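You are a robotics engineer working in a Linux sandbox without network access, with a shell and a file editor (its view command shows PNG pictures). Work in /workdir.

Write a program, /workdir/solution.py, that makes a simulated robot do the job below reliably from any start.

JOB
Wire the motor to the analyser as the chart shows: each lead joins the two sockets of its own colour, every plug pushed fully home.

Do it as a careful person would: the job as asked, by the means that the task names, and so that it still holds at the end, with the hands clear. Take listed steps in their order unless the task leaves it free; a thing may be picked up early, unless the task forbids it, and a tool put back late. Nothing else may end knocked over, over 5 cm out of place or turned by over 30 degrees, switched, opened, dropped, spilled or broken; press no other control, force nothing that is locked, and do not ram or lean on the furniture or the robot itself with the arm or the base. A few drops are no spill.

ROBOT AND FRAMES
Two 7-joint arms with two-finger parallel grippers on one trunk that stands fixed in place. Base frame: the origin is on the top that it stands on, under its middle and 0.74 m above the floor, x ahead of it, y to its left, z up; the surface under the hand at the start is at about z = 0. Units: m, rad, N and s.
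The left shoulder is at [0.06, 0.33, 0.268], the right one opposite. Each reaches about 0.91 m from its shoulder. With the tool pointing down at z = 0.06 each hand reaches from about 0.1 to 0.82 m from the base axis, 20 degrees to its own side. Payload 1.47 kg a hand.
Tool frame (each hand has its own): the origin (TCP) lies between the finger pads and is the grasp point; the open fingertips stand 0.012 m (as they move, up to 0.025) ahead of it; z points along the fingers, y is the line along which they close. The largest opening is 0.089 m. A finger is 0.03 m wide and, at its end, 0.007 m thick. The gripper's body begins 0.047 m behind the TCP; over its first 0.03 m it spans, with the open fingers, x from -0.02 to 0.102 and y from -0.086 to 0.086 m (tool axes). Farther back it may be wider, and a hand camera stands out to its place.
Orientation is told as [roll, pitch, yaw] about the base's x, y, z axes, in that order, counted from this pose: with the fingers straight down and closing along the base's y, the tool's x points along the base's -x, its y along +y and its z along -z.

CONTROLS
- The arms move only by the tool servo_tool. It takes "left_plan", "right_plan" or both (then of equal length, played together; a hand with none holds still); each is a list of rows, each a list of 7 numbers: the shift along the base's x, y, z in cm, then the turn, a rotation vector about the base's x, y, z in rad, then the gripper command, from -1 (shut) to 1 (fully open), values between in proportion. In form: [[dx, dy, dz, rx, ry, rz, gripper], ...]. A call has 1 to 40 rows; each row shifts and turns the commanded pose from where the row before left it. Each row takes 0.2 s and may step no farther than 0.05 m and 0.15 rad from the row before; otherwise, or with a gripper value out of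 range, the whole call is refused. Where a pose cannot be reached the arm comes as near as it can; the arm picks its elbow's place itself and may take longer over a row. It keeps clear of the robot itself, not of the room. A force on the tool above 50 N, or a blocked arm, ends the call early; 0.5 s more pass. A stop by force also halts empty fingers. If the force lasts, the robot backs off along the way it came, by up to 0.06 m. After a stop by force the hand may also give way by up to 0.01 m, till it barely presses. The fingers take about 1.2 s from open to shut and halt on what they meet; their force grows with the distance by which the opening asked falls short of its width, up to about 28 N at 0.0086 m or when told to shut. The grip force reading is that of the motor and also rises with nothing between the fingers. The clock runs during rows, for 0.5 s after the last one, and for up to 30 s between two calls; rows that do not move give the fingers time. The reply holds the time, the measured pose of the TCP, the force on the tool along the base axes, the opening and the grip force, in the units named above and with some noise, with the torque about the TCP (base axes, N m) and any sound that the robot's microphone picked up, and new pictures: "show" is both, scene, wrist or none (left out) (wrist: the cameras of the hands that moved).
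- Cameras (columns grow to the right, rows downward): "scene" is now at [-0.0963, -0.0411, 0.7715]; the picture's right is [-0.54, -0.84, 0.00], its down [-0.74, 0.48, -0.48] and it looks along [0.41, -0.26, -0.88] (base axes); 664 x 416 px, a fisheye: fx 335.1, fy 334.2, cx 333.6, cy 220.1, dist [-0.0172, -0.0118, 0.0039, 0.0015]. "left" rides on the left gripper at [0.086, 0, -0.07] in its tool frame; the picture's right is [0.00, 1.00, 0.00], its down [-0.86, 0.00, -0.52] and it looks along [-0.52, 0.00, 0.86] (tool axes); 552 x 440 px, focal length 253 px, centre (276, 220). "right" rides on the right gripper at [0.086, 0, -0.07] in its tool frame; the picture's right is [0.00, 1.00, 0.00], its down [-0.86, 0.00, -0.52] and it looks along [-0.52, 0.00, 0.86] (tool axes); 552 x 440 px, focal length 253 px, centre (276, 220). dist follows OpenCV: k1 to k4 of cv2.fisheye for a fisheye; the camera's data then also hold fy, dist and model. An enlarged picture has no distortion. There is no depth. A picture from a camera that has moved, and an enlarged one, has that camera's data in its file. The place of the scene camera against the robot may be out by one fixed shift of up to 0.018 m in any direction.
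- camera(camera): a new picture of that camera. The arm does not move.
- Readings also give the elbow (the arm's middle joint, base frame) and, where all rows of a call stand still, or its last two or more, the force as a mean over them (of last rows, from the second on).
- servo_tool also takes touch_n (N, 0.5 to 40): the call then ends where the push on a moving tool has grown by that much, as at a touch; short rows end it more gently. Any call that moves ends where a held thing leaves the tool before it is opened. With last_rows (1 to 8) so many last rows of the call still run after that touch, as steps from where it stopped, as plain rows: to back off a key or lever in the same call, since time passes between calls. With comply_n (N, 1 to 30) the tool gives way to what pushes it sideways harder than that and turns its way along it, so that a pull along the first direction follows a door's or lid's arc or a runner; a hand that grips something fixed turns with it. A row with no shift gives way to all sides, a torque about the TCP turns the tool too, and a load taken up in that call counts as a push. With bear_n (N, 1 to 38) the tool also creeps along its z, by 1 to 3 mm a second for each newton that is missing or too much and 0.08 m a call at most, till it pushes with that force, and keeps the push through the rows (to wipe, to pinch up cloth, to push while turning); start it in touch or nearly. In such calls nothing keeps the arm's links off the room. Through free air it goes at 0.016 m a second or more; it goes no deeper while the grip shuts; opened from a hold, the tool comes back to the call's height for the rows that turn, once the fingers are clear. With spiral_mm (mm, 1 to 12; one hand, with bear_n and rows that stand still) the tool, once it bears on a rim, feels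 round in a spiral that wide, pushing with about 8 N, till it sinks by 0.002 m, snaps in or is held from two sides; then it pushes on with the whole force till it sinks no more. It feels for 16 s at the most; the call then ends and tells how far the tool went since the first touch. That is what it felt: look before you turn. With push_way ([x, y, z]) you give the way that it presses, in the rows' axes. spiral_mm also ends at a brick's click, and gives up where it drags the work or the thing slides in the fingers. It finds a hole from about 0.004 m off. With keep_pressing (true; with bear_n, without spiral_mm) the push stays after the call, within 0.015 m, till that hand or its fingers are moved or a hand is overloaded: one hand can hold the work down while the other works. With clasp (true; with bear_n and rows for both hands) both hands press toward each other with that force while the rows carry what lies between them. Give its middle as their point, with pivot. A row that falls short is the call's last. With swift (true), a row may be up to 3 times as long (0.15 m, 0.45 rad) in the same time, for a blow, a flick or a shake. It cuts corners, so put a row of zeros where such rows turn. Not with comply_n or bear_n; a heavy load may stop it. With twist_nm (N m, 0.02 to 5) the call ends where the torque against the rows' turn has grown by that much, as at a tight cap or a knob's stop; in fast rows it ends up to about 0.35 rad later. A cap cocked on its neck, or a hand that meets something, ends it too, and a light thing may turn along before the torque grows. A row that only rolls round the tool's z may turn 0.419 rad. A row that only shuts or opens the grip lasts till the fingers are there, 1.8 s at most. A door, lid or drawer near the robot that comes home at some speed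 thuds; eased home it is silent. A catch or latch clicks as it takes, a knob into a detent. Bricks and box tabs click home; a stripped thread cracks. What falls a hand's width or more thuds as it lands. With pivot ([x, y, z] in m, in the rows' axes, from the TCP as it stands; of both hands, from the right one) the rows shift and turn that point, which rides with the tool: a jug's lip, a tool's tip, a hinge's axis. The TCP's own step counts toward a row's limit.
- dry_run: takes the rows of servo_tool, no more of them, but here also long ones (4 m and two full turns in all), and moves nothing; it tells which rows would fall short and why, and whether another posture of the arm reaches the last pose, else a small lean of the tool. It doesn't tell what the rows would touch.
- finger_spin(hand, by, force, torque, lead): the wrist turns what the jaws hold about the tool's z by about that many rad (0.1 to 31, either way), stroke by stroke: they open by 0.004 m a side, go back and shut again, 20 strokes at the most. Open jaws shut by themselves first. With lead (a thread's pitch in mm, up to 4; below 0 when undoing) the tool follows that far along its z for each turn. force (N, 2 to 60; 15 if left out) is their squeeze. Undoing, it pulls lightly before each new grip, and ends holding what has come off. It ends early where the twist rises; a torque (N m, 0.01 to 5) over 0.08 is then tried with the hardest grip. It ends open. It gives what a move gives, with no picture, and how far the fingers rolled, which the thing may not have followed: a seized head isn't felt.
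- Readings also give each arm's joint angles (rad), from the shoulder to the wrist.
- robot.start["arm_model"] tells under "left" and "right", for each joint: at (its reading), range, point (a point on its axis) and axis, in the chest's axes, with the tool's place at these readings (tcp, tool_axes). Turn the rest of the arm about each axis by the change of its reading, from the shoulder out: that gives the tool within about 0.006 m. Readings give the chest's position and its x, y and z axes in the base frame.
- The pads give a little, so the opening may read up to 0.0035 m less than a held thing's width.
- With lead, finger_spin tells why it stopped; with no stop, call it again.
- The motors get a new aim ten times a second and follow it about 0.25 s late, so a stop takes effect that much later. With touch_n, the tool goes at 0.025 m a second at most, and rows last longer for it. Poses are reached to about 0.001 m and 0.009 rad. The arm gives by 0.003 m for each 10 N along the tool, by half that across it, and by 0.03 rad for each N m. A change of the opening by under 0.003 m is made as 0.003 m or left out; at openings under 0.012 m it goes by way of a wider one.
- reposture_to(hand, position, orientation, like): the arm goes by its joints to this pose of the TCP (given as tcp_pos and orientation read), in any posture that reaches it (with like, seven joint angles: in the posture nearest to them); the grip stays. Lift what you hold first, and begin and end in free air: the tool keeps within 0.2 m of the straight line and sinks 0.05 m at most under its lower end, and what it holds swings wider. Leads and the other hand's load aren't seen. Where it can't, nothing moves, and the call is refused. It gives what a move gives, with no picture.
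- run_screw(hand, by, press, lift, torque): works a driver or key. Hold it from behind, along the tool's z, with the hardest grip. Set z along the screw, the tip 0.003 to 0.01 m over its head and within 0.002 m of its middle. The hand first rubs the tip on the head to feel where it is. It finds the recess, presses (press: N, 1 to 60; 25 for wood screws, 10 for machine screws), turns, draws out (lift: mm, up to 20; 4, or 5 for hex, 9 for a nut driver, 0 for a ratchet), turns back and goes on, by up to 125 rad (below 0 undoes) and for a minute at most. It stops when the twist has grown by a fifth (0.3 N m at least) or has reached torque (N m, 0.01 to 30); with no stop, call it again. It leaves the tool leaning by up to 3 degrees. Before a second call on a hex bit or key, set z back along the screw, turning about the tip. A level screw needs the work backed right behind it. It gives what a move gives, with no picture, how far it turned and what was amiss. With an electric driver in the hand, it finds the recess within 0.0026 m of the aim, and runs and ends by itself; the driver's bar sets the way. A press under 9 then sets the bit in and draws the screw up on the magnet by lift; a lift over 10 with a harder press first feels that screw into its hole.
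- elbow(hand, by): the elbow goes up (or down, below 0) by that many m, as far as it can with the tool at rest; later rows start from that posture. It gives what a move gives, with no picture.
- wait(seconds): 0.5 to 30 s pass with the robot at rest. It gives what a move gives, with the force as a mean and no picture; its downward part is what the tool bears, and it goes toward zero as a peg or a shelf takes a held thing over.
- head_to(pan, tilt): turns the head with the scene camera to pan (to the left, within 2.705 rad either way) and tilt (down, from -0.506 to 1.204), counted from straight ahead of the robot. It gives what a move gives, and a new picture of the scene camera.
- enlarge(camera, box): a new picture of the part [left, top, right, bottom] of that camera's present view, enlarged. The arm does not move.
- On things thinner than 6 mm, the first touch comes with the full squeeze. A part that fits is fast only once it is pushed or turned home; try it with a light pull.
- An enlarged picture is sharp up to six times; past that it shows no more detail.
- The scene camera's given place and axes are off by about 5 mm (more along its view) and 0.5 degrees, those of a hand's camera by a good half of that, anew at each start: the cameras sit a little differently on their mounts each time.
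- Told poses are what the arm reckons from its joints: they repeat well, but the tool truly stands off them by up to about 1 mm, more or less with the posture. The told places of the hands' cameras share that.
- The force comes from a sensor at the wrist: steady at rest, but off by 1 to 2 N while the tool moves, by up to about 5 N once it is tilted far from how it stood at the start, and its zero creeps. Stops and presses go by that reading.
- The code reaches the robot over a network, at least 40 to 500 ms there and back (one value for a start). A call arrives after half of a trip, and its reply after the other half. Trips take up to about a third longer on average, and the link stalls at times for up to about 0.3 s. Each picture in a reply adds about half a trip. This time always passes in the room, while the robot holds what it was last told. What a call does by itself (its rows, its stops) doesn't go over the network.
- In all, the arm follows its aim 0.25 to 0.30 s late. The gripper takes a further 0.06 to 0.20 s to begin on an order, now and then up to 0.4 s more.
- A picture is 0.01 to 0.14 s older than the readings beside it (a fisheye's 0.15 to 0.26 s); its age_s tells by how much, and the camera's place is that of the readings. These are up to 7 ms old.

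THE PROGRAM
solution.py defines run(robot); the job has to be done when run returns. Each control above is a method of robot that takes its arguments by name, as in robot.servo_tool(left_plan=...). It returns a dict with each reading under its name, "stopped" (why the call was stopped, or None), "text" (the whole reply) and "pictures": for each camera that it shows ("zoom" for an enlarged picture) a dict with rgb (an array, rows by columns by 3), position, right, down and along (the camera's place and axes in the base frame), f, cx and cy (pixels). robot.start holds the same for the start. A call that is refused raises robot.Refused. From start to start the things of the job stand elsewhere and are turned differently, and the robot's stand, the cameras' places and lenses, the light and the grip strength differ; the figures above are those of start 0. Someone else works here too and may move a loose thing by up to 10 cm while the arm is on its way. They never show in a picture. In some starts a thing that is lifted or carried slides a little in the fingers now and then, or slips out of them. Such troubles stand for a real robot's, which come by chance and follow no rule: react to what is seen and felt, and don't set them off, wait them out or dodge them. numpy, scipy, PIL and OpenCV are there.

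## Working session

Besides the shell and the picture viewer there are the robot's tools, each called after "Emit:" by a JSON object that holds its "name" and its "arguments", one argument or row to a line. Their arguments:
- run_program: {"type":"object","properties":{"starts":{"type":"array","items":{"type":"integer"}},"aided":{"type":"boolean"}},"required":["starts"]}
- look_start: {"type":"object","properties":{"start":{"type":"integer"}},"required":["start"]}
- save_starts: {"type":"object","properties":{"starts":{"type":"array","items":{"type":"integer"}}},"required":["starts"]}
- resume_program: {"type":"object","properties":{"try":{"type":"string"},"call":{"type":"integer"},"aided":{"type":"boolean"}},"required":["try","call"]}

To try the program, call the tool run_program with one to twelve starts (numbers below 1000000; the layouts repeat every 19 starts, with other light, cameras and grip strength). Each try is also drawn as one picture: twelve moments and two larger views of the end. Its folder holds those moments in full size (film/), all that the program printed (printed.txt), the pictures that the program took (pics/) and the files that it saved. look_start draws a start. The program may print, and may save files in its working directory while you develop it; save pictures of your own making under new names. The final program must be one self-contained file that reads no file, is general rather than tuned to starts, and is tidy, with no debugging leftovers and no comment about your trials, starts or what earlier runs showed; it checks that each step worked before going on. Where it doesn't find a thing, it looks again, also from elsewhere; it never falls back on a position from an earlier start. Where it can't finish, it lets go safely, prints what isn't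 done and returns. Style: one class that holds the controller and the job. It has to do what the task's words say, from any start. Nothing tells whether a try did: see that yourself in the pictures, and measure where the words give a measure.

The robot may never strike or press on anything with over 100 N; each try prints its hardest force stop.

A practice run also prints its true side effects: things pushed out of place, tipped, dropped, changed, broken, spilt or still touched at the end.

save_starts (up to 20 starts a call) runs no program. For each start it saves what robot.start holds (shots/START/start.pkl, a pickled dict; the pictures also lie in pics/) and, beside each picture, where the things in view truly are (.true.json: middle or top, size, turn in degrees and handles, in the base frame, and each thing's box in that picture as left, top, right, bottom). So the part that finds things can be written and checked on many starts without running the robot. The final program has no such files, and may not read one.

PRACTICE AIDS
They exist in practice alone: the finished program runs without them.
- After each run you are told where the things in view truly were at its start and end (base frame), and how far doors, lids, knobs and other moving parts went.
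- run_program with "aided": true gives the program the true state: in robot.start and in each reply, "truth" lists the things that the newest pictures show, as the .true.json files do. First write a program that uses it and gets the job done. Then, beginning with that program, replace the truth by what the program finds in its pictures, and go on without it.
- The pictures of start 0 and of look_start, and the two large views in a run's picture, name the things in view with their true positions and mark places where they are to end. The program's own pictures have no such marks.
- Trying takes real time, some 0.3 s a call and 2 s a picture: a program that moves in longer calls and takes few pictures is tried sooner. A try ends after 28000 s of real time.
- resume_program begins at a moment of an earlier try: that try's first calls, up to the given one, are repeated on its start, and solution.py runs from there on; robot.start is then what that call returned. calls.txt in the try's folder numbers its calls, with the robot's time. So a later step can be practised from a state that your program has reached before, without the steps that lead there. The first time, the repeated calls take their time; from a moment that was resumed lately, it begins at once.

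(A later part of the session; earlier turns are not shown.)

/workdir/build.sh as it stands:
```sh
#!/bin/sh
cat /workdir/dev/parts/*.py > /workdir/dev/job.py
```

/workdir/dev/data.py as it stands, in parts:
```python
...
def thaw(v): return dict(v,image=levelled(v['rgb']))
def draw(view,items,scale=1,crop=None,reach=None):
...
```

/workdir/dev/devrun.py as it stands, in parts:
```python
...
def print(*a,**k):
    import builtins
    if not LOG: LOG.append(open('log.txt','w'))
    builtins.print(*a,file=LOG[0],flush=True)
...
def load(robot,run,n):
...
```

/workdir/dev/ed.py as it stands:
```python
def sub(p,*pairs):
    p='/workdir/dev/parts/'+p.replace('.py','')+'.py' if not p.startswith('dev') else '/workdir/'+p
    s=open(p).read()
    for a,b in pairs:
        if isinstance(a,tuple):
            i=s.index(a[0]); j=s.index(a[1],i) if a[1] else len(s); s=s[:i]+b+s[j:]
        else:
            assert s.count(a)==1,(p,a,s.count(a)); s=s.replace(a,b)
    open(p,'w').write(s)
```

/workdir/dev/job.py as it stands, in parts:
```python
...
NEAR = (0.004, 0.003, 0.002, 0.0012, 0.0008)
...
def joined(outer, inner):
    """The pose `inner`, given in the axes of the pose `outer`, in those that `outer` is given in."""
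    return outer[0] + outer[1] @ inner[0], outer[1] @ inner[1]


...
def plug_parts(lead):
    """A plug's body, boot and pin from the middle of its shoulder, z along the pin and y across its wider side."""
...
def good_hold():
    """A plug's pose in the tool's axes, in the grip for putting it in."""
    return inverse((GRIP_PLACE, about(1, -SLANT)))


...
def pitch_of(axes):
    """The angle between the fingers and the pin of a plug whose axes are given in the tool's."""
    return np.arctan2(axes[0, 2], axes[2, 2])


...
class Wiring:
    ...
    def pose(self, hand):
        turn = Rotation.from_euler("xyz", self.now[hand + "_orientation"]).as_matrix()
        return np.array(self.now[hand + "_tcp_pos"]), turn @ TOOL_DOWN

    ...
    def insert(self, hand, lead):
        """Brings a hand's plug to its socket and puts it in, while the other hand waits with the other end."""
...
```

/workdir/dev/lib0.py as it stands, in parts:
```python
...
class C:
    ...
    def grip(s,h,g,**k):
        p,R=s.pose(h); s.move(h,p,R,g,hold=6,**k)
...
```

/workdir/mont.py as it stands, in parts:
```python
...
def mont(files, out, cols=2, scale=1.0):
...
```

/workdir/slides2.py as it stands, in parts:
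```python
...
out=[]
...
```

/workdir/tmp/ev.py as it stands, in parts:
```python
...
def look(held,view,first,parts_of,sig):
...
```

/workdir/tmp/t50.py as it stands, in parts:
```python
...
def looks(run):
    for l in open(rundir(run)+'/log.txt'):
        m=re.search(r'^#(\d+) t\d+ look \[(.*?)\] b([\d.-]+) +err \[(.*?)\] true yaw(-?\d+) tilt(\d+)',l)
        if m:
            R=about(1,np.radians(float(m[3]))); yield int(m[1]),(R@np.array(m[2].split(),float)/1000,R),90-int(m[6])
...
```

```bash
cd /workdir; sed -n 10,50p runs/074_start1044/log.txt | cut -c1-200; cat runs/073_start1044/printed.txt | head -40; cat dev/parts/50_find.py
```

```text
#54 t117 close [ 0. -0.  0.] [0.66] flat0.00 | err [-0.7 -0.6 -0.6] true yaw74 tilt85
#58 t121 CAUGHT left w0.0170 [-10.8 0.0 30.7] b35.0 | err [-0.6 -1.1 -0.3] true yaw75 tilt88
#59 t123 == black
#73 t156 HANDED right
#74 t157 == black
#85 t177 hanging [ 5.  2. -2.] tilt13 to113 x92 [0.6  0.56 0.57] | err [ 1.2  1.5 -0.7] true yaw-90 tilt78
#91 t188 close [ 0.  0. -0.] [0.61] flat0.00 | err [ 1.2  1.5 -0.7] true yaw-90 tilt78
#95 t193 CAUGHT right w0.0170 [-10.6 0.0 30.8] b34.8 | err [-0.1  1.4 -0.5] true yaw-74 tilt90
#96 t195 == black
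#113 t240 look [-11.3 0.8 29.4] b37.9  err [-0.6 -0.  -0.8] true yaw-7 tilt89 z16.8 way [30.4 -1.4] blind [-0.8  1.2] [0.39 0.48 0.88 0.92 0.76]
#120 t253 peck [ 0.5 -0.9 -2.2]
#121 t253 look [-13.3 0.8 27.6] b48.4  err [ 0.2  0.  -1. ] true yaw-7 tilt87 z-0.2 way [3.9 0.7] blind [4.8 1.9] [0.3  0.33 0.84 0.96 0.66]
#129 t267 peck [ 0.2  0.  -0.7]
#134 t276 peck [ 0.7  0.  -2.7]
#135 t276 look [-12.7 1.2 28.1] b43.8  err [-0.7 -1.2 -0.1] true yaw-7 tilt77 z-0.5 way [9.6 0.2] blind [13.3  1.5] [0.32 0.45 0.83 0.69 0.23]
#144 t290 peck [-0.2  0.3  0.4]
#154 t305 peck [ 0.2  0.6 -1.9]
#155 t305 look [-11.6 1.0 29.5] b38.3  err [-0.6 -0.1  0.1] true yaw-7 tilt82 z-0.3 way [13.6 -1.1] blind [14.6  0.4] [0.27 0.34 0.88 0.8  0.59]
#167 t323 peck [ 1.2 -0.2 -2.8]
#174 t333   press 13 False z0 79.5 0.0:1,-1,4 -0.4:0,-1,7 -0.7:-0,0,8 -1.4:-1,0,10 -1.9:-1,-1,13 -2.4:-1,-2,15 -2.1:1,2,0
   #181 ['heard: snap']
#186 t349   press 18 True z0 77.4 0.0:1,2,3 0.0:0,-1,6 -0.1:-1,-2,9 -0.1:-1,-1,11 -0.4:-2,-2,16 -4.0:1,0,9 -4.0:-1,-0,11 -4.2:-2,-1,14 -4.2:-1,-2,16 -4.2:-1,-3,19 -4.2:1,1,8
#196 t363   press 18 True z0 77.1 0.0:0,3,3 0.0:-1,-0,6 0.0:-2,-1,9 -0.1:-3,-1,14 -0.2:-2,-1,16 -0.2:-2,-2,19 -0.1:0,2,5
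#197 t363 IN ('black', 'analyser') | err [-0.   1.   0.5] true yaw-7 tilt88
#203 t382 == black
#214 t418 look [-11.3 2.5 32.0] b37.1  err [-2.  -1.6  1.1] true yaw-7 tilt75 z13.6 way [21.3 -0.2] blind [-1.4  2.6] [0.34 0.55 0.8  0.89 0.73]
#221 t431 peck [-0.6  0.3 -1.4]
#222 t431 look [-12.9 2.8 30.8] b43.9  err [-1.2 -2.   1.5] true yaw-8 tilt77 z1.2 way [ 8.7 -0.2] blind [9.1 3.7] [0.31 0.52 0.79 0.75 0.67]
#231 t445 peck [0.2 0.4 0.1]
#237 t456 peck [ 0.2  0.1 -1.5]
#238 t456 look [-14.4 2.5 29.9] b50.0  err [-1.1 -1.9  0.4] true yaw-8 tilt84 z1.0 way [ 8.5 -0.2] blind [8.2 3.6] [0.37 0.47 0.81 0.87 0.55]
#246 t469 peck [-1.4  0.1 -3.2]
#253 t479   press 13 False z0 80.7 0.0:-0,-1,0 0.0:-1,1,7 -0.4:-1,1,9 -1.4:-2,2,12 -1.6:-2,0,12 -1.9:-2,-0,14 -1.5:-0,-1,0
   #259 ['heard: snap']
#265 t495   press 18 True z0 79.2 0.0:-0,0,3 -0.1:-1,0,6 -0.1:-1,-1,9 -0.1:-0,2,12 -3.8:0,-0,8 -4.4:0,1,8 -4.5:-0,2,12 -4.6:-1,1,15 -4.7:-1,1,18 -4.8:-1,2,21 -4.7:0,-1,6
#275 t511   press 18 True z0 78.3 0.0:-0,1,4 0.0:-1,2,6 0.0:-1,2,10 0.0:-2,1,12 -0.1:-3,2,17 -0.1:-3,3,20 0.0:1,-2,3
#276 t511 IN ('black', 'motor') | err [0.8 1.  0.5] true yaw-8 tilt90
#285 t535 GAPS left bla 0.0(0.22)
#289 t543 GAPS right bla 0.0(0.20)
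#290 t544 == 
#292 t544 stock bla0 yel2c blu2 ora2 1.0s
setback: the black plug does not find its socket
setback: the black plug does not find its socket
setback: the black plug is caught askew
setback: the black plug is not seen hanging at the catching place
setback: the black plug is not seen hanging at the catching place
setback: the black plug is not seen hanging at the catching place
setback: the black plug is not seen hanging at the catching place
setback: the black plug is not seen hanging at the catching place
setback: the black plug is not seen hanging at the catching place
setback: the black plug is not seen hanging at the catching place
setback: the black plug is caught askew
setback: the black plug is not seen hanging at the catching place
setback: the black plug is not seen hanging at the catching place
setback: the black plug is not seen hanging at the catching place
not done: the black plug in the motor
not done: the black plug in the analyser

    # ------------------------------------------------------------------ finding plugs

    def known_things(self):
        """The corners of what may look like a plug from above: the post, the chart, the rig's parts, plugs in place."""
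        origin, axes = self.rig
        boxes = self.room[:len(POST_BOXES)] + self.room[-1:] + [box(*RIG_BOXES[-1], *self.rig)] + self.standing_plugs()
        return [box_corners(*b) for b in boxes] + [origin + corners @ axes.T for corners, _ in rig_parts()]

    def paint_map(self, view, lead, middle, known):
        """A picture of the lead's paint, of pin metal and of thick spots of the paint, without what is known."""
        if view["camera"] in HANDS:
            known = known + [view["tcp"] + hull @ view["mount"].T for hull in finger_hulls(view["width"])]
        own = paint(view["image"], lead)
        metal = paint(view["image"], "silver" if lead == "black" else "gold") * (1 - own * (lead == "black"))
        for corners in known:
            if ((corners - view["position"]) @ view["axes"][:, 2] > 0.01).all():
                cv2.fillConvexPoly(own, cv2.convexHull(project(view, corners).clip(-2e4, 2e4).astype(np.int32)), 0)
        pixel = np.linalg.norm(middle - view["position"]) / view["f"]
        near, wide = (cv2.GaussianBlur(own, (0, 0), blur / pixel) for blur in (0.0035, 0.012))
        return view, cv2.GaussianBlur(np.dstack([own, metal, near - 0.7 * wide]), (0, 0), 0.0005 / pixel)

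    def guesses(self, views, lead, middle, half, heights, tilts, known):
        """Rough poses of plugs round a point, best first. Spots on the rig, whose foot is dark, are tried last."""
        maps = [self.paint_map(view, lead, middle, known) for view in views]
        plan = level_grid(middle * (1, 1, 0), half, 0.003)
        grid = np.stack([plan + z * UP for z in heights])
        thick = np.min([np.nan_to_num(sample(view, grid, colours)[..., 2]) for view, colours in maps], 0)
        cells = np.argwhere(thick > 0.3)
        spots = grid[tuple(cells.T)]
        rank = thick[tuple(cells.T)] + (box_gap(spots, self.obstacles()) > 0.004)
        ways = np.array([(np.cos(yaw) * np.cos(tilt), np.sin(yaw) * np.cos(tilt), -np.sin(tilt))
                         for yaw in np.arange(0, 2 * np.pi, 0.17) for tilt in tilts])
        free = (1, 1, len(heights) > 1)
        found = []
        while len(spots) and len(found) < 16:
            spot = spots[rank.argmax()]
            others = np.linalg.norm(spots - spot, axis=1) > 0.014
            spots, rank = spots[others], rank[others]
            first = ways[likeness(maps, lead, np.tile(spot, (len(ways), 1)), ways).argmax()]
            for way in (first, first * (-1, -1, 1)):
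                place = spot
                for wobble in (1, 0.5, 0.25):
                    places = place + np.r_[[(0, 0, 0)], self.random.normal(0, 0.004 * wobble, (150, 3))] * free
                    tried = unit(way + np.r_[[(0, 0, 0)], self.random.normal(0, 0.25 * wobble, (150, 3))] * free)
                    score = likeness(maps, lead, places, tried)
                    place, way = places[score.argmax()], tried[score.argmax()]
                found.append((score.max(), (place + 0.012 * way, plug_axes(way))))
        return [pose for score, pose in sorted(found, key=lambda f: -f[0]) if score > 0.55]

    def measure(self, views, lead, pose, lying=False, reaches=NEAR):
        """Fits a plug to the edges in views; older views may be off a little. Gives its pose and the share seen."""
        parts = plug_parts(lead)

        def place(x):
            p, R = nudged(pose, x)
            return (np.r_[p[:2], rest_height(parts, R) + x[6]] if lying else p), R

        def arrange(x):
            p, R = place(x)
            return [(view, parts, (p + shift, R)) for view, shift in zip(views, np.r_[0, 0, 0, x[7:]].reshape(-1, 3))]

        spread = [0.01, 0.01, 0.01, 0.2, 0.2, 0.25 if lead == "black" else 0.1, 0.0003]
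        for view in views[1:]:
            spread += [0.001 if view["camera"] in HANDS else 0.003] * 3
        x, shares = fit(arrange, spread, reaches)
        return place(x), shares

    def loose_plugs(self, views, lead, middle, half, most=2):
        """The loose plugs of a lead round a point as (share of the outline seen, pose), best first."""
        found = []
        searches = [(views[:1], [0.0065], (0, 0.33)),
                    (views[:2], np.arange(0.007, 0.15, 0.004), np.arange(-0.6, 1.3, 0.3))]
        for used, heights, tilts in searches[:len(views)]:
            for p, R in self.guesses(used, lead, middle, half, heights, tilts, self.known_things())[:2 * most + 2]:
                if any(share > 0.6 and np.linalg.norm(p - pose[0]) < 0.026 for share, pose in found):
                    continue
                for roll in (0, np.pi / 2) if lead == "black" else (0,):
                    pose, shares = self.measure(used, lead, (p, R @ about(2, roll)), len(used) == 1)
                    found.append((np.mean(shares), pose))
                    if found[-1][0] > 0.6:
                        break
            if sum(share > 0.6 for share, _ in found) >= most:
                break
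        return distinct(sorted((f for f in found if f[0] > 0.3), key=lambda f: -f[0]), lambda f: f[1])[:most]

    def spot(self, views, lead, guess):
        """The pose of a plug that was seen near a guess, from a close view and an older one; or None."""
        pose, shares = self.measure(views, lead, guess)
        if shares[0] < 0.5 or min(shares) < 0.3:
            found = [pose for _, pose in self.loose_plugs(views, lead, guess[0], (0.06, 0.06))]
            if not found:
                return None
            pose = min(found, key=lambda pose: np.linalg.norm(pose[0] - guess[0]))
        return self.measure(views, lead, pose, True)[0] if is_lying(lead, pose) else pose

    def hanging_plug(self, hand, lead, swing):
        """The pose of the plug at the catching place once it hangs still, or None.

        Two of the views have the table behind it, the third is level.
        """
        (p, R), tool = catching_way((CATCH_PLACE, pin_down(swing)))
        stands = [(p + 0.15 * UP + aside * R[:, 1], R) for aside in (0.045, -0.045)] + [(p, R)]
        heights = CATCH_PLACE[2] + np.arange(-0.08, 0.08, 0.004)
        for seconds, least in ((10, 0.3), (20, 0.3), (30, 0.0)):
            self.get_ready(hand, lead, [*stands, tool])
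            self.now = self.robot.wait(seconds=seconds)
            views = []
            for stand in stands:
                self.glide(hand, stand)
                views.append(self.zoom(hand, CATCH_PLACE, 0.25))
            guesses = self.guesses(views[:2], lead, CATCH_PLACE, (0.09, 0.09), heights, (0.7, 1.1, 1.5), [])
            found = [self.measure(views, lead, (place, axes @ about(2, roll))) for place, axes in guesses[:2]
                     for roll in (np.arange(4) * np.pi / 4 if lead == "black" else (0,))]
            if found:
                pose, shares = self.measure(views, lead, max(found, key=lambda f: sum(f[1]))[0], reaches=ROUGH)
                if min(shares) >= least and np.median(shares) > 0.3 and sum(shares) > 0.9 and pose[1][2, 2] < -0.1:
                    return pose
        return None

    def close_views(self, target, size, count):
        """Up to `count` views of a place, each from another side."""
        views = []
        for hand in nearest_hands(target):
            for yaw in np.pi * np.array([1, 0.5, -0.5, 0.75, -0.75, 0]):
                if len(views) < count and self.look_from(hand, target, yaw):
                    views.append(self.zoom(hand, target, size))
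            self.park(hand)
        return views

    def search_for(self, lead):
        """Looks for a lead's plugs with the hands' cameras, all round the rig."""
        for offset in np.roll(HIDING_PLACES, self.setbacks[lead], 0):
            target = self.rig[0] + self.rig[1] @ offset
            views = self.close_views(target, 0.35, 2)
            found = self.loose_plugs(views, lead, target, (0.16, 0.16)) if views else []
            if any(share > 0.45 for share, _ in found):
                self.loose[lead] = [(pose, views[0]) for share, pose in found if share > 0.45]
                return

    def is_covered(self, lead):
        """Whether the overview shows a lead in pieces, as when another one lies on it."""
        if len(self.loose[lead]) < 2:
            return True
        view = self.loose[lead][0][1]
        pieces = cv2.connectedComponents(np.uint8(paint(view["image"], lead) > 0.3))[1]
        bodies = project(view, np.array([p - 0.005 * R[:, 2] for (p, R), _ in self.loose[lead]]))
        columns, rows = bodies.astype(int).clip(0, np.array(pieces.shape[::-1]) - 1).T
        first, second = pieces[rows, columns]
        return first != second or first == 0
```

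```bash
cd /workdir; cat > tmp/r44.py <<'EOF'
import sys; sys.path.insert(0,'/workdir/tmp')
from ev import *
d='runs/073_start1044'
fs=sorted(glob.glob(d+'/pics/*zoom*.png'),key=lambda f:int(os.path.basename(f).split('_')[0]))
for f in fs[:60]:
    v=load(f,'right'); R=v['mount']
    print(os.path.basename(f),v['position'],v['along'],round(v['f']))
EOF
python3 tmp/r44.py | head -70; ls runs/073_start1044/pics | head -20; cat runs/073_start1044/pics/$(ls runs/073_start1044/pics | grep zoom.json | sed -n 12p); cat dev/parts/12_views.py; cat dev/parts/40_look.py
```

```text
006_zoom.png [0.1242 0.0566 0.2929] [ 0.5117 -0.0705 -0.8562] 352
009_zoom.png [0.3318 0.0291 0.2927] [-0.5127  0.067  -0.8559] 317
011_zoom.png [ 0.2152 -0.0608  0.2927] [ 0.067   0.5125 -0.8561] 334
015_zoom.png [0.1373 0.0487 0.2933] [ 0.5119 -0.0724 -0.856 ] 352
018_zoom.png [0.3452 0.0199 0.2931] [-0.513   0.0718 -0.8555] 317
021_zoom.png [-0.0915  0.0001  0.7655] [ 0.4096  0.0007 -0.9123] 981
022_zoom.png [-0.0915  0.0001  0.7655] [ 0.4096  0.0007 -0.9123] 989
023_zoom.png [-0.0915  0.0001  0.7655] [ 0.4096  0.0007 -0.9123] 981
024_zoom.png [-0.0915  0.0001  0.7655] [ 0.4096  0.0007 -0.9123] 989
029_zoom.png [ 0.1881 -0.2665  0.2712] [ 0.5054  0.0957 -0.8576] 754
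050_zoom.png [0.3303 0.2102 0.4483] [-0.1497 -0.9046 -0.3992] 650
052_zoom.png [0.2423 0.2257 0.4486] [-0.1578 -0.8998 -0.4068] 652
056_zoom.png [0.2873 0.2178 0.2996] [-0.158  -0.8998 -0.4068] 500
067_zoom.png [0.3312 0.2099 0.4485] [-0.1573 -0.9017 -0.4028] 648
069_zoom.png [0.2418 0.2257 0.4495] [-0.1534 -0.8991 -0.4101] 654
072_zoom.png [0.2861 0.2181 0.2986] [-0.1568 -0.9015 -0.4033] 498
083_zoom.png [0.3307 0.2099 0.4483] [-0.1571 -0.9005 -0.4054] 648
085_zoom.png [0.2428 0.2261 0.4491] [-0.153  -0.9006 -0.4068] 652
088_zoom.png [0.2869 0.2178 0.299 ] [-0.1582 -0.9031 -0.3992] 498
094_zoom.png [0.2793 0.1427 0.2605] [-0.1738 -0.9204 -0.3503] 694
121_zoom.png [ 0.2434 -0.2259  0.4499] [-0.1548  0.9009 -0.4056] 652
123_zoom.png [ 0.3341 -0.2104  0.4489] [-0.1612  0.8985 -0.4083] 650
126_zoom.png [ 0.2865 -0.2192  0.3   ] [-0.1478  0.9011 -0.4077] 498
135_zoom.png [ 0.2434 -0.2262  0.4492] [-0.153   0.9027 -0.4021] 650
137_zoom.png [ 0.3325 -0.2111  0.4491] [-0.1562  0.9018 -0.4029] 650
140_zoom.png [ 0.2875 -0.2182  0.2996] [-0.1555  0.9018 -0.4032] 498
146_zoom.png [ 0.2531 -0.121   0.2871] [-0.1483  0.9289 -0.3393] 699
169_zoom.png [ 0.3594 -0.0113  0.1082] [-0.908   0.1127 -0.4035] 593
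179_zoom.png [ 0.3497 -0.0092  0.0845] [-0.9308  0.1113 -0.3483] 522
198_zoom.png [ 0.3503 -0.0094  0.0634] [-0.9759  0.1137 -0.186 ] 522
218_zoom.png [ 0.3484 -0.0073  0.0674] [-0.9704  0.105  -0.2174] 517
235_zoom.png [ 0.3482 -0.0083  0.0548] [-0.9864  0.1126 -0.1195] 516
252_zoom.png [ 0.348  -0.0095  0.0597] [-0.9799  0.1224 -0.1577] 516
274_zoom.png [ 0.3499 -0.0101  0.073 ] [-0.9592  0.1129 -0.2593] 522
294_zoom.png [ 0.3507 -0.0086  0.0609] [-0.9807  0.1156 -0.158 ] 519
319_zoom.png [ 0.3512 -0.0097  0.0675] [-0.9689  0.1189 -0.217 ] 522
339_zoom.png [ 0.3521 -0.0096  0.0661] [-0.9705  0.1213 -0.2084] 526
363_zoom.png [0.3678 0.0523 0.1074] [-0.9071  0.1128 -0.4055] 601
375_zoom.png [0.3561 0.0507 0.087 ] [-0.9241  0.1235 -0.3618] 534
395_zoom.png [0.3671 0.0487 0.0826] [-0.9237  0.1301 -0.3602] 576
432_zoom.png [ 0.3629 -0.0099  0.0844] [-0.9677  0.1118 -0.2258] 578
453_zoom.png [ 0.3508 -0.0086  0.0785] [-0.9487  0.1027 -0.2992] 529
471_zoom.png [ 0.3505 -0.0081  0.0593] [-0.9833  0.1051 -0.1485] 522
490_zoom.png [ 0.35   -0.0096  0.0606] [-0.9809  0.1123 -0.1591] 524
507_zoom.png [ 0.3503 -0.0103  0.0681] [-0.9693  0.112  -0.2187] 522
526_zoom.png [ 0.3513 -0.0105  0.0573] [-0.9843  0.1152 -0.1333] 526
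547_zoom.png [ 0.3508 -0.0105  0.0679] [-0.969   0.1207 -0.2159] 522
562_zoom.png [ 0.3515 -0.0096  0.0566] [-0.9848  0.1169 -0.1279] 524
578_zoom.png [ 0.3525 -0.0105  0.0652] [-0.9727  0.1255 -0.1953] 527
595_zoom.png [ 0.3525 -0.0106  0.068 ] [-0.968   0.1241 -0.2181] 527
644_zoom.png [ 0.1765 -0.2141  0.4499] [ 0.1225  0.9057 -0.406 ] 654
646_zoom.png [ 0.2674 -0.2256  0.4494] [ 0.1152  0.9067 -0.4059] 650
649_zoom.png [ 0.2209 -0.2197  0.2999] [ 0.1196  0.9067 -0.4045] 498
654_zoom.png [ 0.3148 -0.0922  0.253 ] [-0.5193  0.8461  0.1205] 762
677_zoom.png [0.3301 0.2094 0.4488] [-0.1513 -0.9013 -0.4061] 650
679_zoom.png [0.2424 0.2249 0.4493] [-0.1567 -0.9005 -0.4058] 652
682_zoom.png [0.2867 0.2177 0.2984] [-0.1575 -0.9004 -0.4056] 498
686_zoom.png [0.3315 0.2107 0.4485] [-0.1561 -0.9015 -0.4037] 652
688_zoom.png [0.2432 0.2251 0.4488] [-0.1602 -0.9014 -0.4022] 652
691_zoom.png [0.2869 0.2178 0.2992] [-0.1536 -0.9018 -0.4041] 498
000_left.json
000_left.png
000_right.json
000_right.png
000_scene.json
000_scene.png
003_scene.json
003_scene.png
004_scene.json
004_scene.png
006_zoom.json
006_zoom.png
009_zoom.json
009_zoom.png
011_zoom.json
011_zoom.png
015_zoom.json
015_zoom.png
018_zoom.json
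018_zoom.png
{"position": [0.2423, 0.2257, 0.4486], "right": [0.9849, -0.173, 0.0007], "down": [-0.0709, -0.4005, 0.9135], "along": [-0.1578, -0.8998, -0.4068], "f": 651.5, "cx": 167.7, "cy": 408.3, "age_s": 0.045}
def project(view, points):
    x, y, z = np.moveaxis((points - view["position"]) @ view["axes"], -1, 0)
    if view.get("model") == "fisheye":
        r = np.maximum(np.hypot(x, y), 1e-9)
        angle = np.arctan2(r, z)
        scale = angle * np.polyval(np.r_[view["dist"][::-1], 1], angle ** 2) / r
    else:
        scale = 1 / np.maximum(z, 1e-6)
    return np.stack([view["f"] * x * scale + view["cx"], view.get("fy", view["f"]) * y * scale + view["cy"]], -1)


def corrected(view, error):
    """The view with its camera shifted and turned on its mount."""
    mount = view["mount"]
    return dict(view, position=view["position"] + mount @ error[:3], axes=turned(mount @ error[3:]) @ view["axes"])


def sample(view, points, image=None):
    """What the picture shows at points of the room; NaN outside the picture."""
    uv = (project(view, points) - 0.5).astype(np.float32).reshape(-1, points.shape[-2], 2)
    image = view["image"] if image is None else image
    out = cv2.remap(image, np.clip(uv, -9, 9999), None, cv2.INTER_LINEAR, borderValue=(np.nan,) * 3)
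    return out.reshape(points.shape[:-1] + image.shape[2:])


    # ------------------------------------------------------------------ pictures

    def as_view(self, camera, picture):
        view = dict(picture, camera=camera, position=np.array(picture["position"]),
                    axes=np.column_stack([picture["right"], picture["down"], picture["along"]]),
                    image=levelled(picture["rgb"]), mount=np.eye(3))
        if camera in HANDS:
            view["tcp"], view["mount"] = self.pose(camera)
            view["width"] = self.width(camera)
        return corrected(view, self.mount_error[camera])

    def see(self, camera):
        self.last_view[camera] = self.as_view(camera, self.robot.camera(camera=camera)["pictures"][camera])
        return self.last_view[camera]

    def zoom(self, camera, target, size):
        """An enlarged view that spans `size` metres round a point."""
        whole = self.last_view[camera]
        if camera in HANDS:
            p, R = self.pose(camera)
            target = whole["tcp"] + whole["mount"] @ R.T @ (target - p)
        limit = np.array(whole["image"].shape[1::-1])
        side = np.clip(size * whole["f"] / np.linalg.norm(target - whole["position"]), limit[0] / 6, limit[1])
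        span = np.array([side, side * limit[1] / limit[0] if camera in HANDS else side])
        corner = np.clip(project(whole, target) - span / 2, 0, limit - span)
        reply = self.robot.enlarge(camera=camera, box=[int(x) for x in (*corner, *(corner + span))])
        return self.as_view(camera, reply["pictures"]["zoom"])

    def look_from(self, hand, target, yaw, distance=0.3):
        """Brings the hand's camera over a point, with the fingers down and out of its sight."""
        R = tool_axes(yaw, 0)
        return self.go_to(hand, target - R @ (CAMERA_PLACE + distance * unit((-0.42, 0, 1))), R)
```

```bash
cd /workdir; cat > tmp/r44.py <<'EOF'
import sys; sys.path.insert(0,'/workdir/tmp')
from ev import *
d='runs/073_start1044/pics/%03d_zoom.png'
seq=[169,179,198,218,235,252,274,294,319,339,432,453,471,490,507,526,547,562,578,595]
vs=[thaw(load(d%n,'right')) for n in seq]
print('tool',' '.join('%.0f'%np.degrees(np.arctan2(-v['mount'][2,0],-v['mount'][2,2])) for v in vs))
F=[[front,pin],[front]]; N=[[front],[front]]
for name,parts,sg in (('now',F,.12),('F.05',F,.05),('F.03',F,.03),('N.05',N,.05)):
    held=good_hold(); out=[]; ims=[]
    for n,v in zip(seq,vs):
        first=n in(169,432)
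        sh,held=look(held,v,first,F if first else parts,.12 if first else sg); out.append(np.degrees(pitch_of(held[1])))
        ims.append(draw(v,[(plug_parts('black'),joined((v['tcp'],v['mount']),held))],1.5,400))
    print(name,' '.join('%.0f'%a for a in out))
    if name=='F.03': mont(ims[:5]+ims[10:13],'tmp/m.png',4)
EOF
python3 tmp/r44.py
```

```text
tool 35 38 48 46 52 50 44 50 46 47 46 41 50 50 46 51 46 52 48 46
now 39 49 47 53 54 53 55 53 57 54 54 53 52 51 53 48 53 50 49 50
F.05 39 39 38 38 40 39 40 40 42 43 41 41 42 41 43 42 43 43 42 43
F.03 39 39 39 38 39 39 39 39 39 39 41 41 41 41 42 42 42 42 42 42
N.05 39 39 40 40 40 40 40 39 39 39 41 41 40 40 40 39 40 39 39 40
```

View /workdir/tmp/m.png

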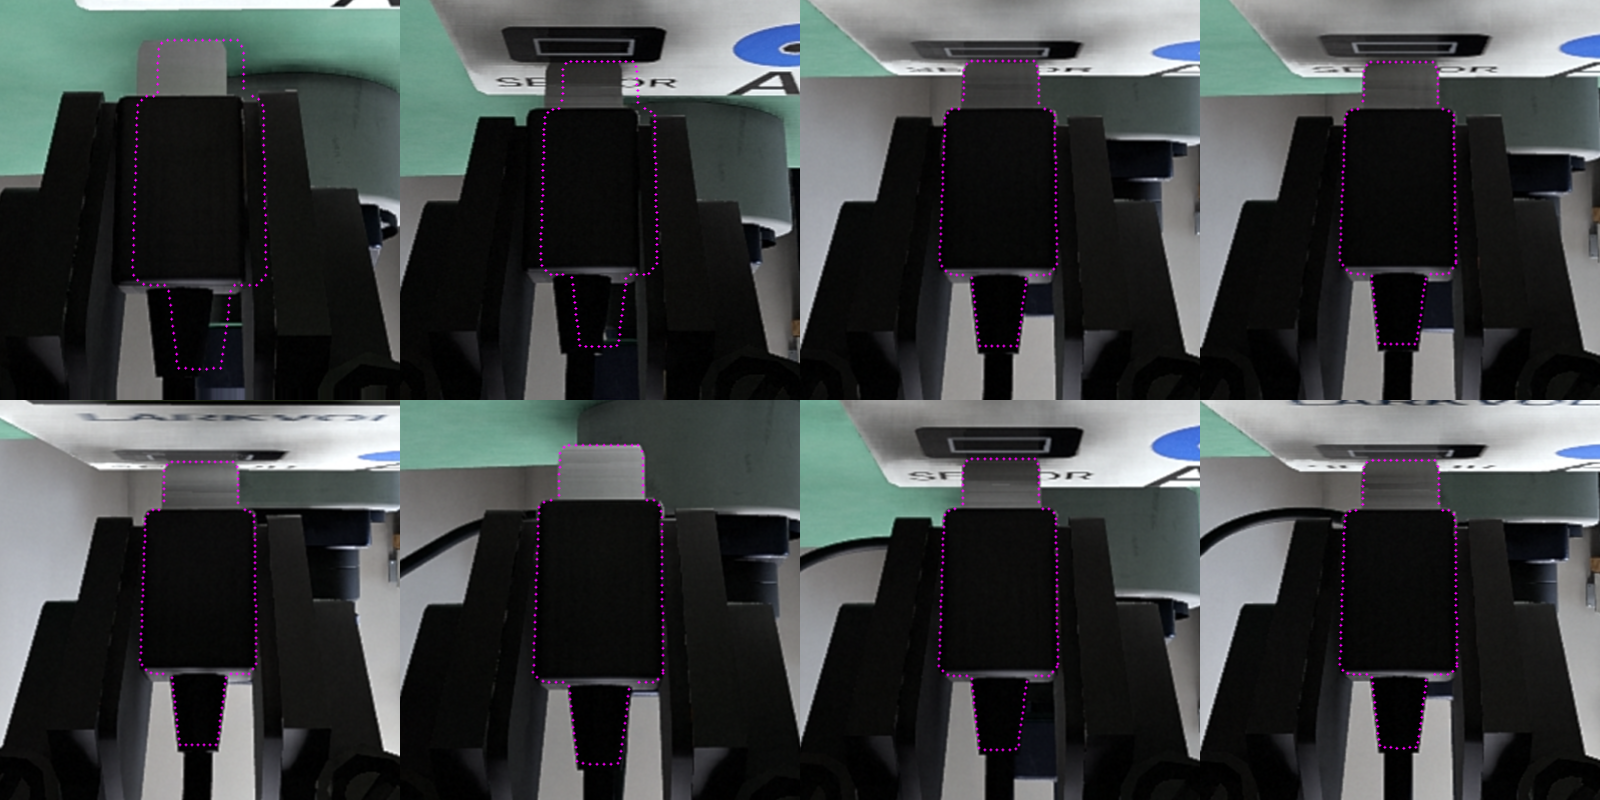

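```bash
cd /workdir; ls runs/073_start1044/pics | grep -v json | tr '\n' ' ' | cut -c1-2500; cat mont.py; python3 mont.py 073_start1044 6 0.55 677 679 682 686 688 691 
```

```text
000_left.png 000_right.png 000_scene.png 003_scene.png 004_scene.png 006_zoom.png 009_zoom.png 011_zoom.png 015_zoom.png 018_zoom.png 020_scene.png 021_zoom.png 022_zoom.png 023_zoom.png 024_zoom.png 029_zoom.png 050_zoom.png 052_zoom.png 056_zoom.png 067_zoom.png 069_zoom.png 072_zoom.png 083_zoom.png 085_zoom.png 088_zoom.png 094_zoom.png 1010_zoom.png 1014_zoom.png 1016_zoom.png 1017_zoom.png 1021_zoom.png 1036_zoom.png 1038_zoom.png 1041_zoom.png 1046_zoom.png 1069_zoom.png 1071_zoom.png 1074_zoom.png 1081_zoom.png 1083_zoom.png 1086_zoom.png 1091_zoom.png 1113_zoom.png 1121_zoom.png 1142_zoom.png 1178_zoom.png 1186_zoom.png 1203_zoom.png 121_zoom.png 1231_zoom.png 1235_zoom.png 1237_zoom.png 1238_zoom.png 123_zoom.png 1241_zoom.png 1257_zoom.png 1259_zoom.png 1262_zoom.png 1267_zoom.png 126_zoom.png 1289_zoom.png 1291_zoom.png 1294_zoom.png 1299_zoom.png 1301_zoom.png 1304_zoom.png 1309_zoom.png 1330_zoom.png 1340_zoom.png 135_zoom.png 1367_zoom.png 137_zoom.png 1401_zoom.png 1409_zoom.png 140_zoom.png 1428_zoom.png 1457_zoom.png 1461_zoom.png 1463_zoom.png 1464_zoom.png 1467_zoom.png 146_zoom.png 1482_zoom.png 1484_zoom.png 1487_zoom.png 1491_zoom.png 1493_zoom.png 1496_zoom.png 1500_zoom.png 1502_zoom.png 1505_zoom.png 1522_zoom.png 1524_zoom.png 1527_zoom.png 1531_zoom.png 1533_zoom.png 1536_zoom.png 1540_zoom.png 1542_zoom.png 1545_zoom.png 1562_zoom.png 1564_zoom.png 1567_zoom.png 1571_zoom.png 1573_zoom.png 1576_zoom.png 1580_zoom.png 1582_zoom.png 1585_zoom.png 1611_zoom.png 1616_zoom.png 1618_zoom.png 1619_zoom.png 1623_zoom.png 1637_zoom.png 1639_zoom.png 1642_zoom.png 1646_zoom.png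 1648_zoom.png 1651_zoom.png 1655_zoom.png 1657_zoom.png 1660_zoom.png 1676_zoom.png 1678_zoom.png 1682_zoom.png 1686_zoom.png 1688_zoom.png 1691_zoom.png 1695_zoom.png 1697_zoom.png 169_zoom.png 1700_zoom.png 1708_zoom.png 1710_zoom.png 1713_zoom.png 1718_zoom.png 1744_zoom.png 1746_zoom.png 1749_zoom.png 1754_zoom.png 1756_zoom.png 1759_zoom.png 1763_zoom.png 1765_zoom.png 1768_zoom.png 1786_zoom.png 1788_zoom.png 1791_zoom.png 1795_zoom.png 1797_zoom.png 179_zoom.png 1800_zoom.png 1804_zoom.png 1806_zoom.png 1809_zoom.png 1828_zoom.png 1830_zoom.png 1833_zoom.png 1837_zoom.png 1839_zoom.png 1842_zoom.png 1846_zoom.png 1848_zoom.png 1851_zoom.png 1874_zoom.png 1878_zoom.png 1880_zoom.png 1881_zoom.png 198_zoom.png 218_zoom.png 235_zoom.png 252_zoom.png 274_zoom.png 294_zoom.png 319_zoom.png 339_zoom.png 363_zoom.png 375_zoom.png 395_zoom.png 432_zoom.png 453_zoom
import sys, cv2, numpy as np, glob, os
def mont(files, out, cols=2, scale=1.0):
    ims=[]
    for f in files:
        im=cv2.imread(f) if isinstance(f,str) else f
        if scale!=1: im=cv2.resize(im,None,fx=scale,fy=scale,interpolation=cv2.INTER_AREA if scale<1 else cv2.INTER_CUBIC)
        if isinstance(f,str): cv2.putText(im,os.path.basename(f)[:-4],(3,14),0,0.5,(255,0,255),1)
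        ims.append(im)
    h=max(i.shape[0] for i in ims); w=max(i.shape[1] for i in ims)
    rows=(len(ims)+cols-1)//cols
    M=np.zeros((rows*h,cols*w,3),np.uint8)
    for k,i in enumerate(ims): M[k//cols*h:k//cols*h+i.shape[0],k%cols*w:k%cols*w+i.shape[1]]=i
    cv2.imwrite(out,M)
if __name__=='__main__':
    # mont.py run cols scale n1 n2 ...
    run=glob.glob(f'runs/{sys.argv[1]}*')[0]
    fs=[]
    for n in sys.argv[4:]:
        if '-' in n:
            a,b=n.split('-')
            for k in range(int(a),int(b)+1): fs+=sorted(glob.glob(f'{run}/pics/{k:03d}_*.png'))
        else: fs+=sorted(glob.glob(f'{run}/pics/{int(n):03d}_*.png'))
    mont(fs,'tmp/m.png',int(sys.argv[2]),float(sys.argv[3]))
```

```bash
cd /workdir; python3 mont.py 073_start1044 6 0.55 677 679 682 1482 1484 1487 1522 1524 1527 1637 1639 1642 1744 1746 1749 1828 1830 1833
```

```text
(no output)
```

View /workdir/tmp/m.png

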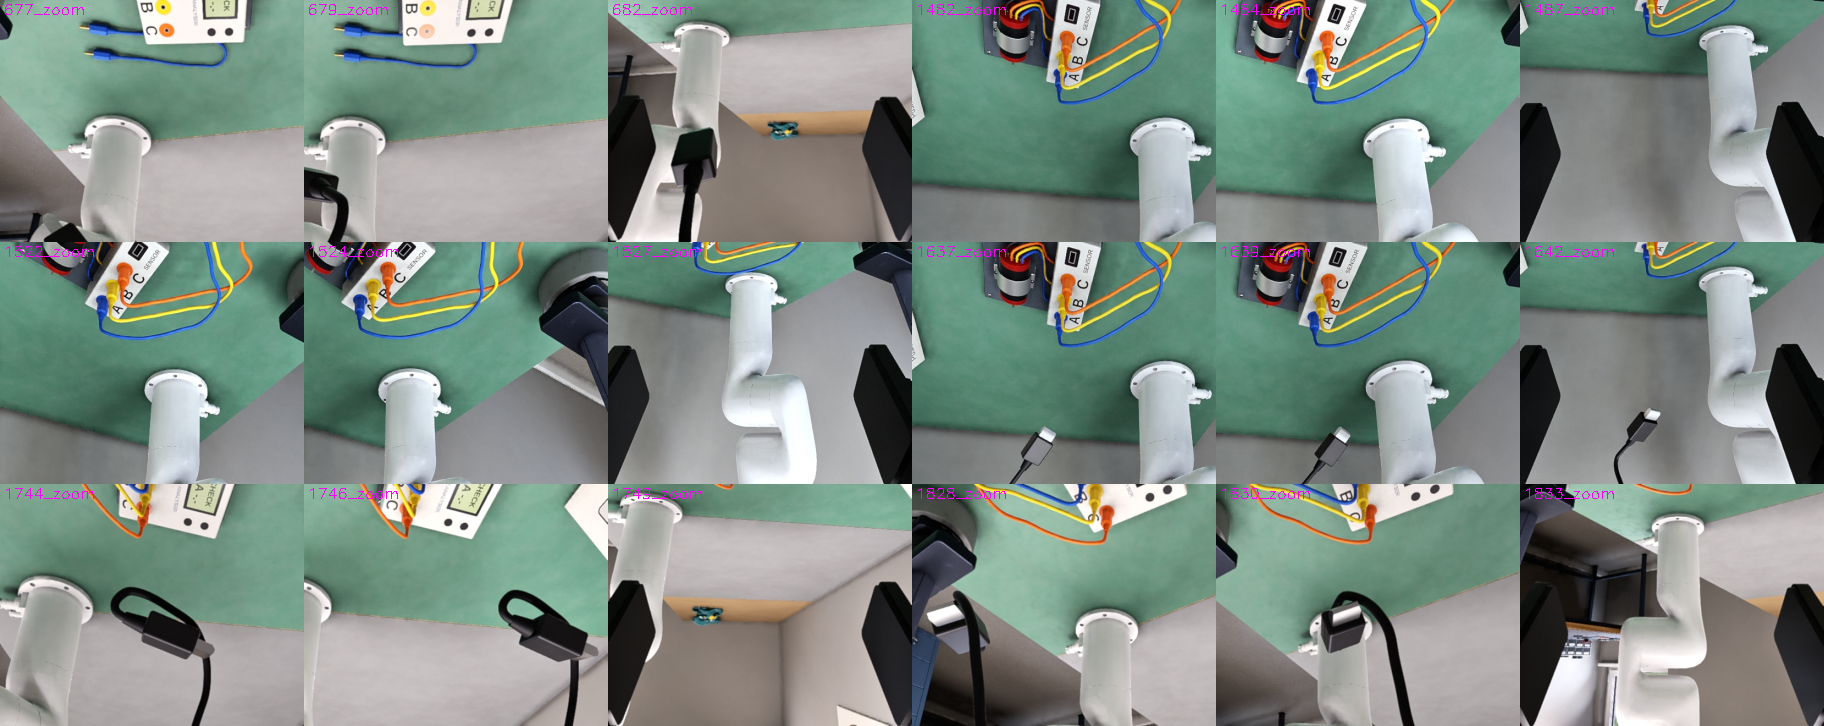

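```bash
cd /workdir; cp -r dev/parts dev/parts_bak_final_b; cd dev; python3 - <<'EOF'
from ed import sub
sub('60_handle',('''        After the first look, the ring of its socket shows behind a round plug, so only its edges are followed.
        """
        tool, (p, R) = self.pose(hand), grip.held
''','''        After the first look, the ring of its socket shows behind a round plug, so only its edges are followed.
        A flat plug's tongue then merges with the socket, so its pitch is kept for the next few looks.
        """
        tool, (p, R) = self.pose(hand), grip.held
        grip.looks = 0 if first else grip.looks + 1
        swing = 0.03 if lead == "black" and 0 < grip.looks < 5 else 0.12
'''),('[0.0005, 0.0015, leeway, 0.12], NEAR)','[0.0005, 0.0015, leeway, swing], NEAR)'))
sub('58_lead',('chances=chances, catches=0)','chances=chances, catches=0, looks=0)'))
EOF
cd ..; ./build.sh; diff dev/job.py dev/final_b.py; awk 'length>120' dev/job.py; cat dev/stub.py; sed -n 1,200p dev/devrun.py | grep -n "look_in_hand\|look_at_socket\|def go" 
```

```text
1421c1421
<         self.grips[hand] = SimpleNamespace(held=held, width=self.width(hand), chances=chances, catches=0, looks=0)
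---
>         self.grips[hand] = SimpleNamespace(held=held, width=self.width(hand), chances=chances, catches=0)
1604d1603
<         A flat plug's tongue then merges with the socket, so its pitch is kept for the next few looks.
1607,1608d1605
<         grip.looks = 0 if first else grip.looks + 1
<         swing = 0.03 if lead == "black" and 0 < grip.looks < 5 else 0.12
1616c1613
<                             [0.0005, 0.0015, leeway, swing], NEAR)
---
>                             [0.0005, 0.0015, leeway, 0.12], NEAR)
import sys; sys.path.insert(0,'/workdir/dev'); import devrun
def run(robot):
    if robot.start['t']>5: devrun.go(robot,resume=devrun.which(robot),lead=devrun.LEAD[0],setbacks=8,plugs=0)
    else: devrun.go(robot,setbacks=14)
93:    def look_at_socket(s,hand,grip,socket,rig,**a):
94:        r=super().look_at_socket(hand,grip,socket,rig,**a); P=joined(s.pose(hand),grip.held); tip=P[0]+PIN[socket[0]]*P[1][:,2]
118:def go(robot,resume=None,plugs=9,setbacks=5,lead=None):
```

```bash
cd /workdir; cp dev/job.py dev/final_c.py; cp dev/job.py solution.py; python3 -c "import solution"
```

```text
(no output)
```

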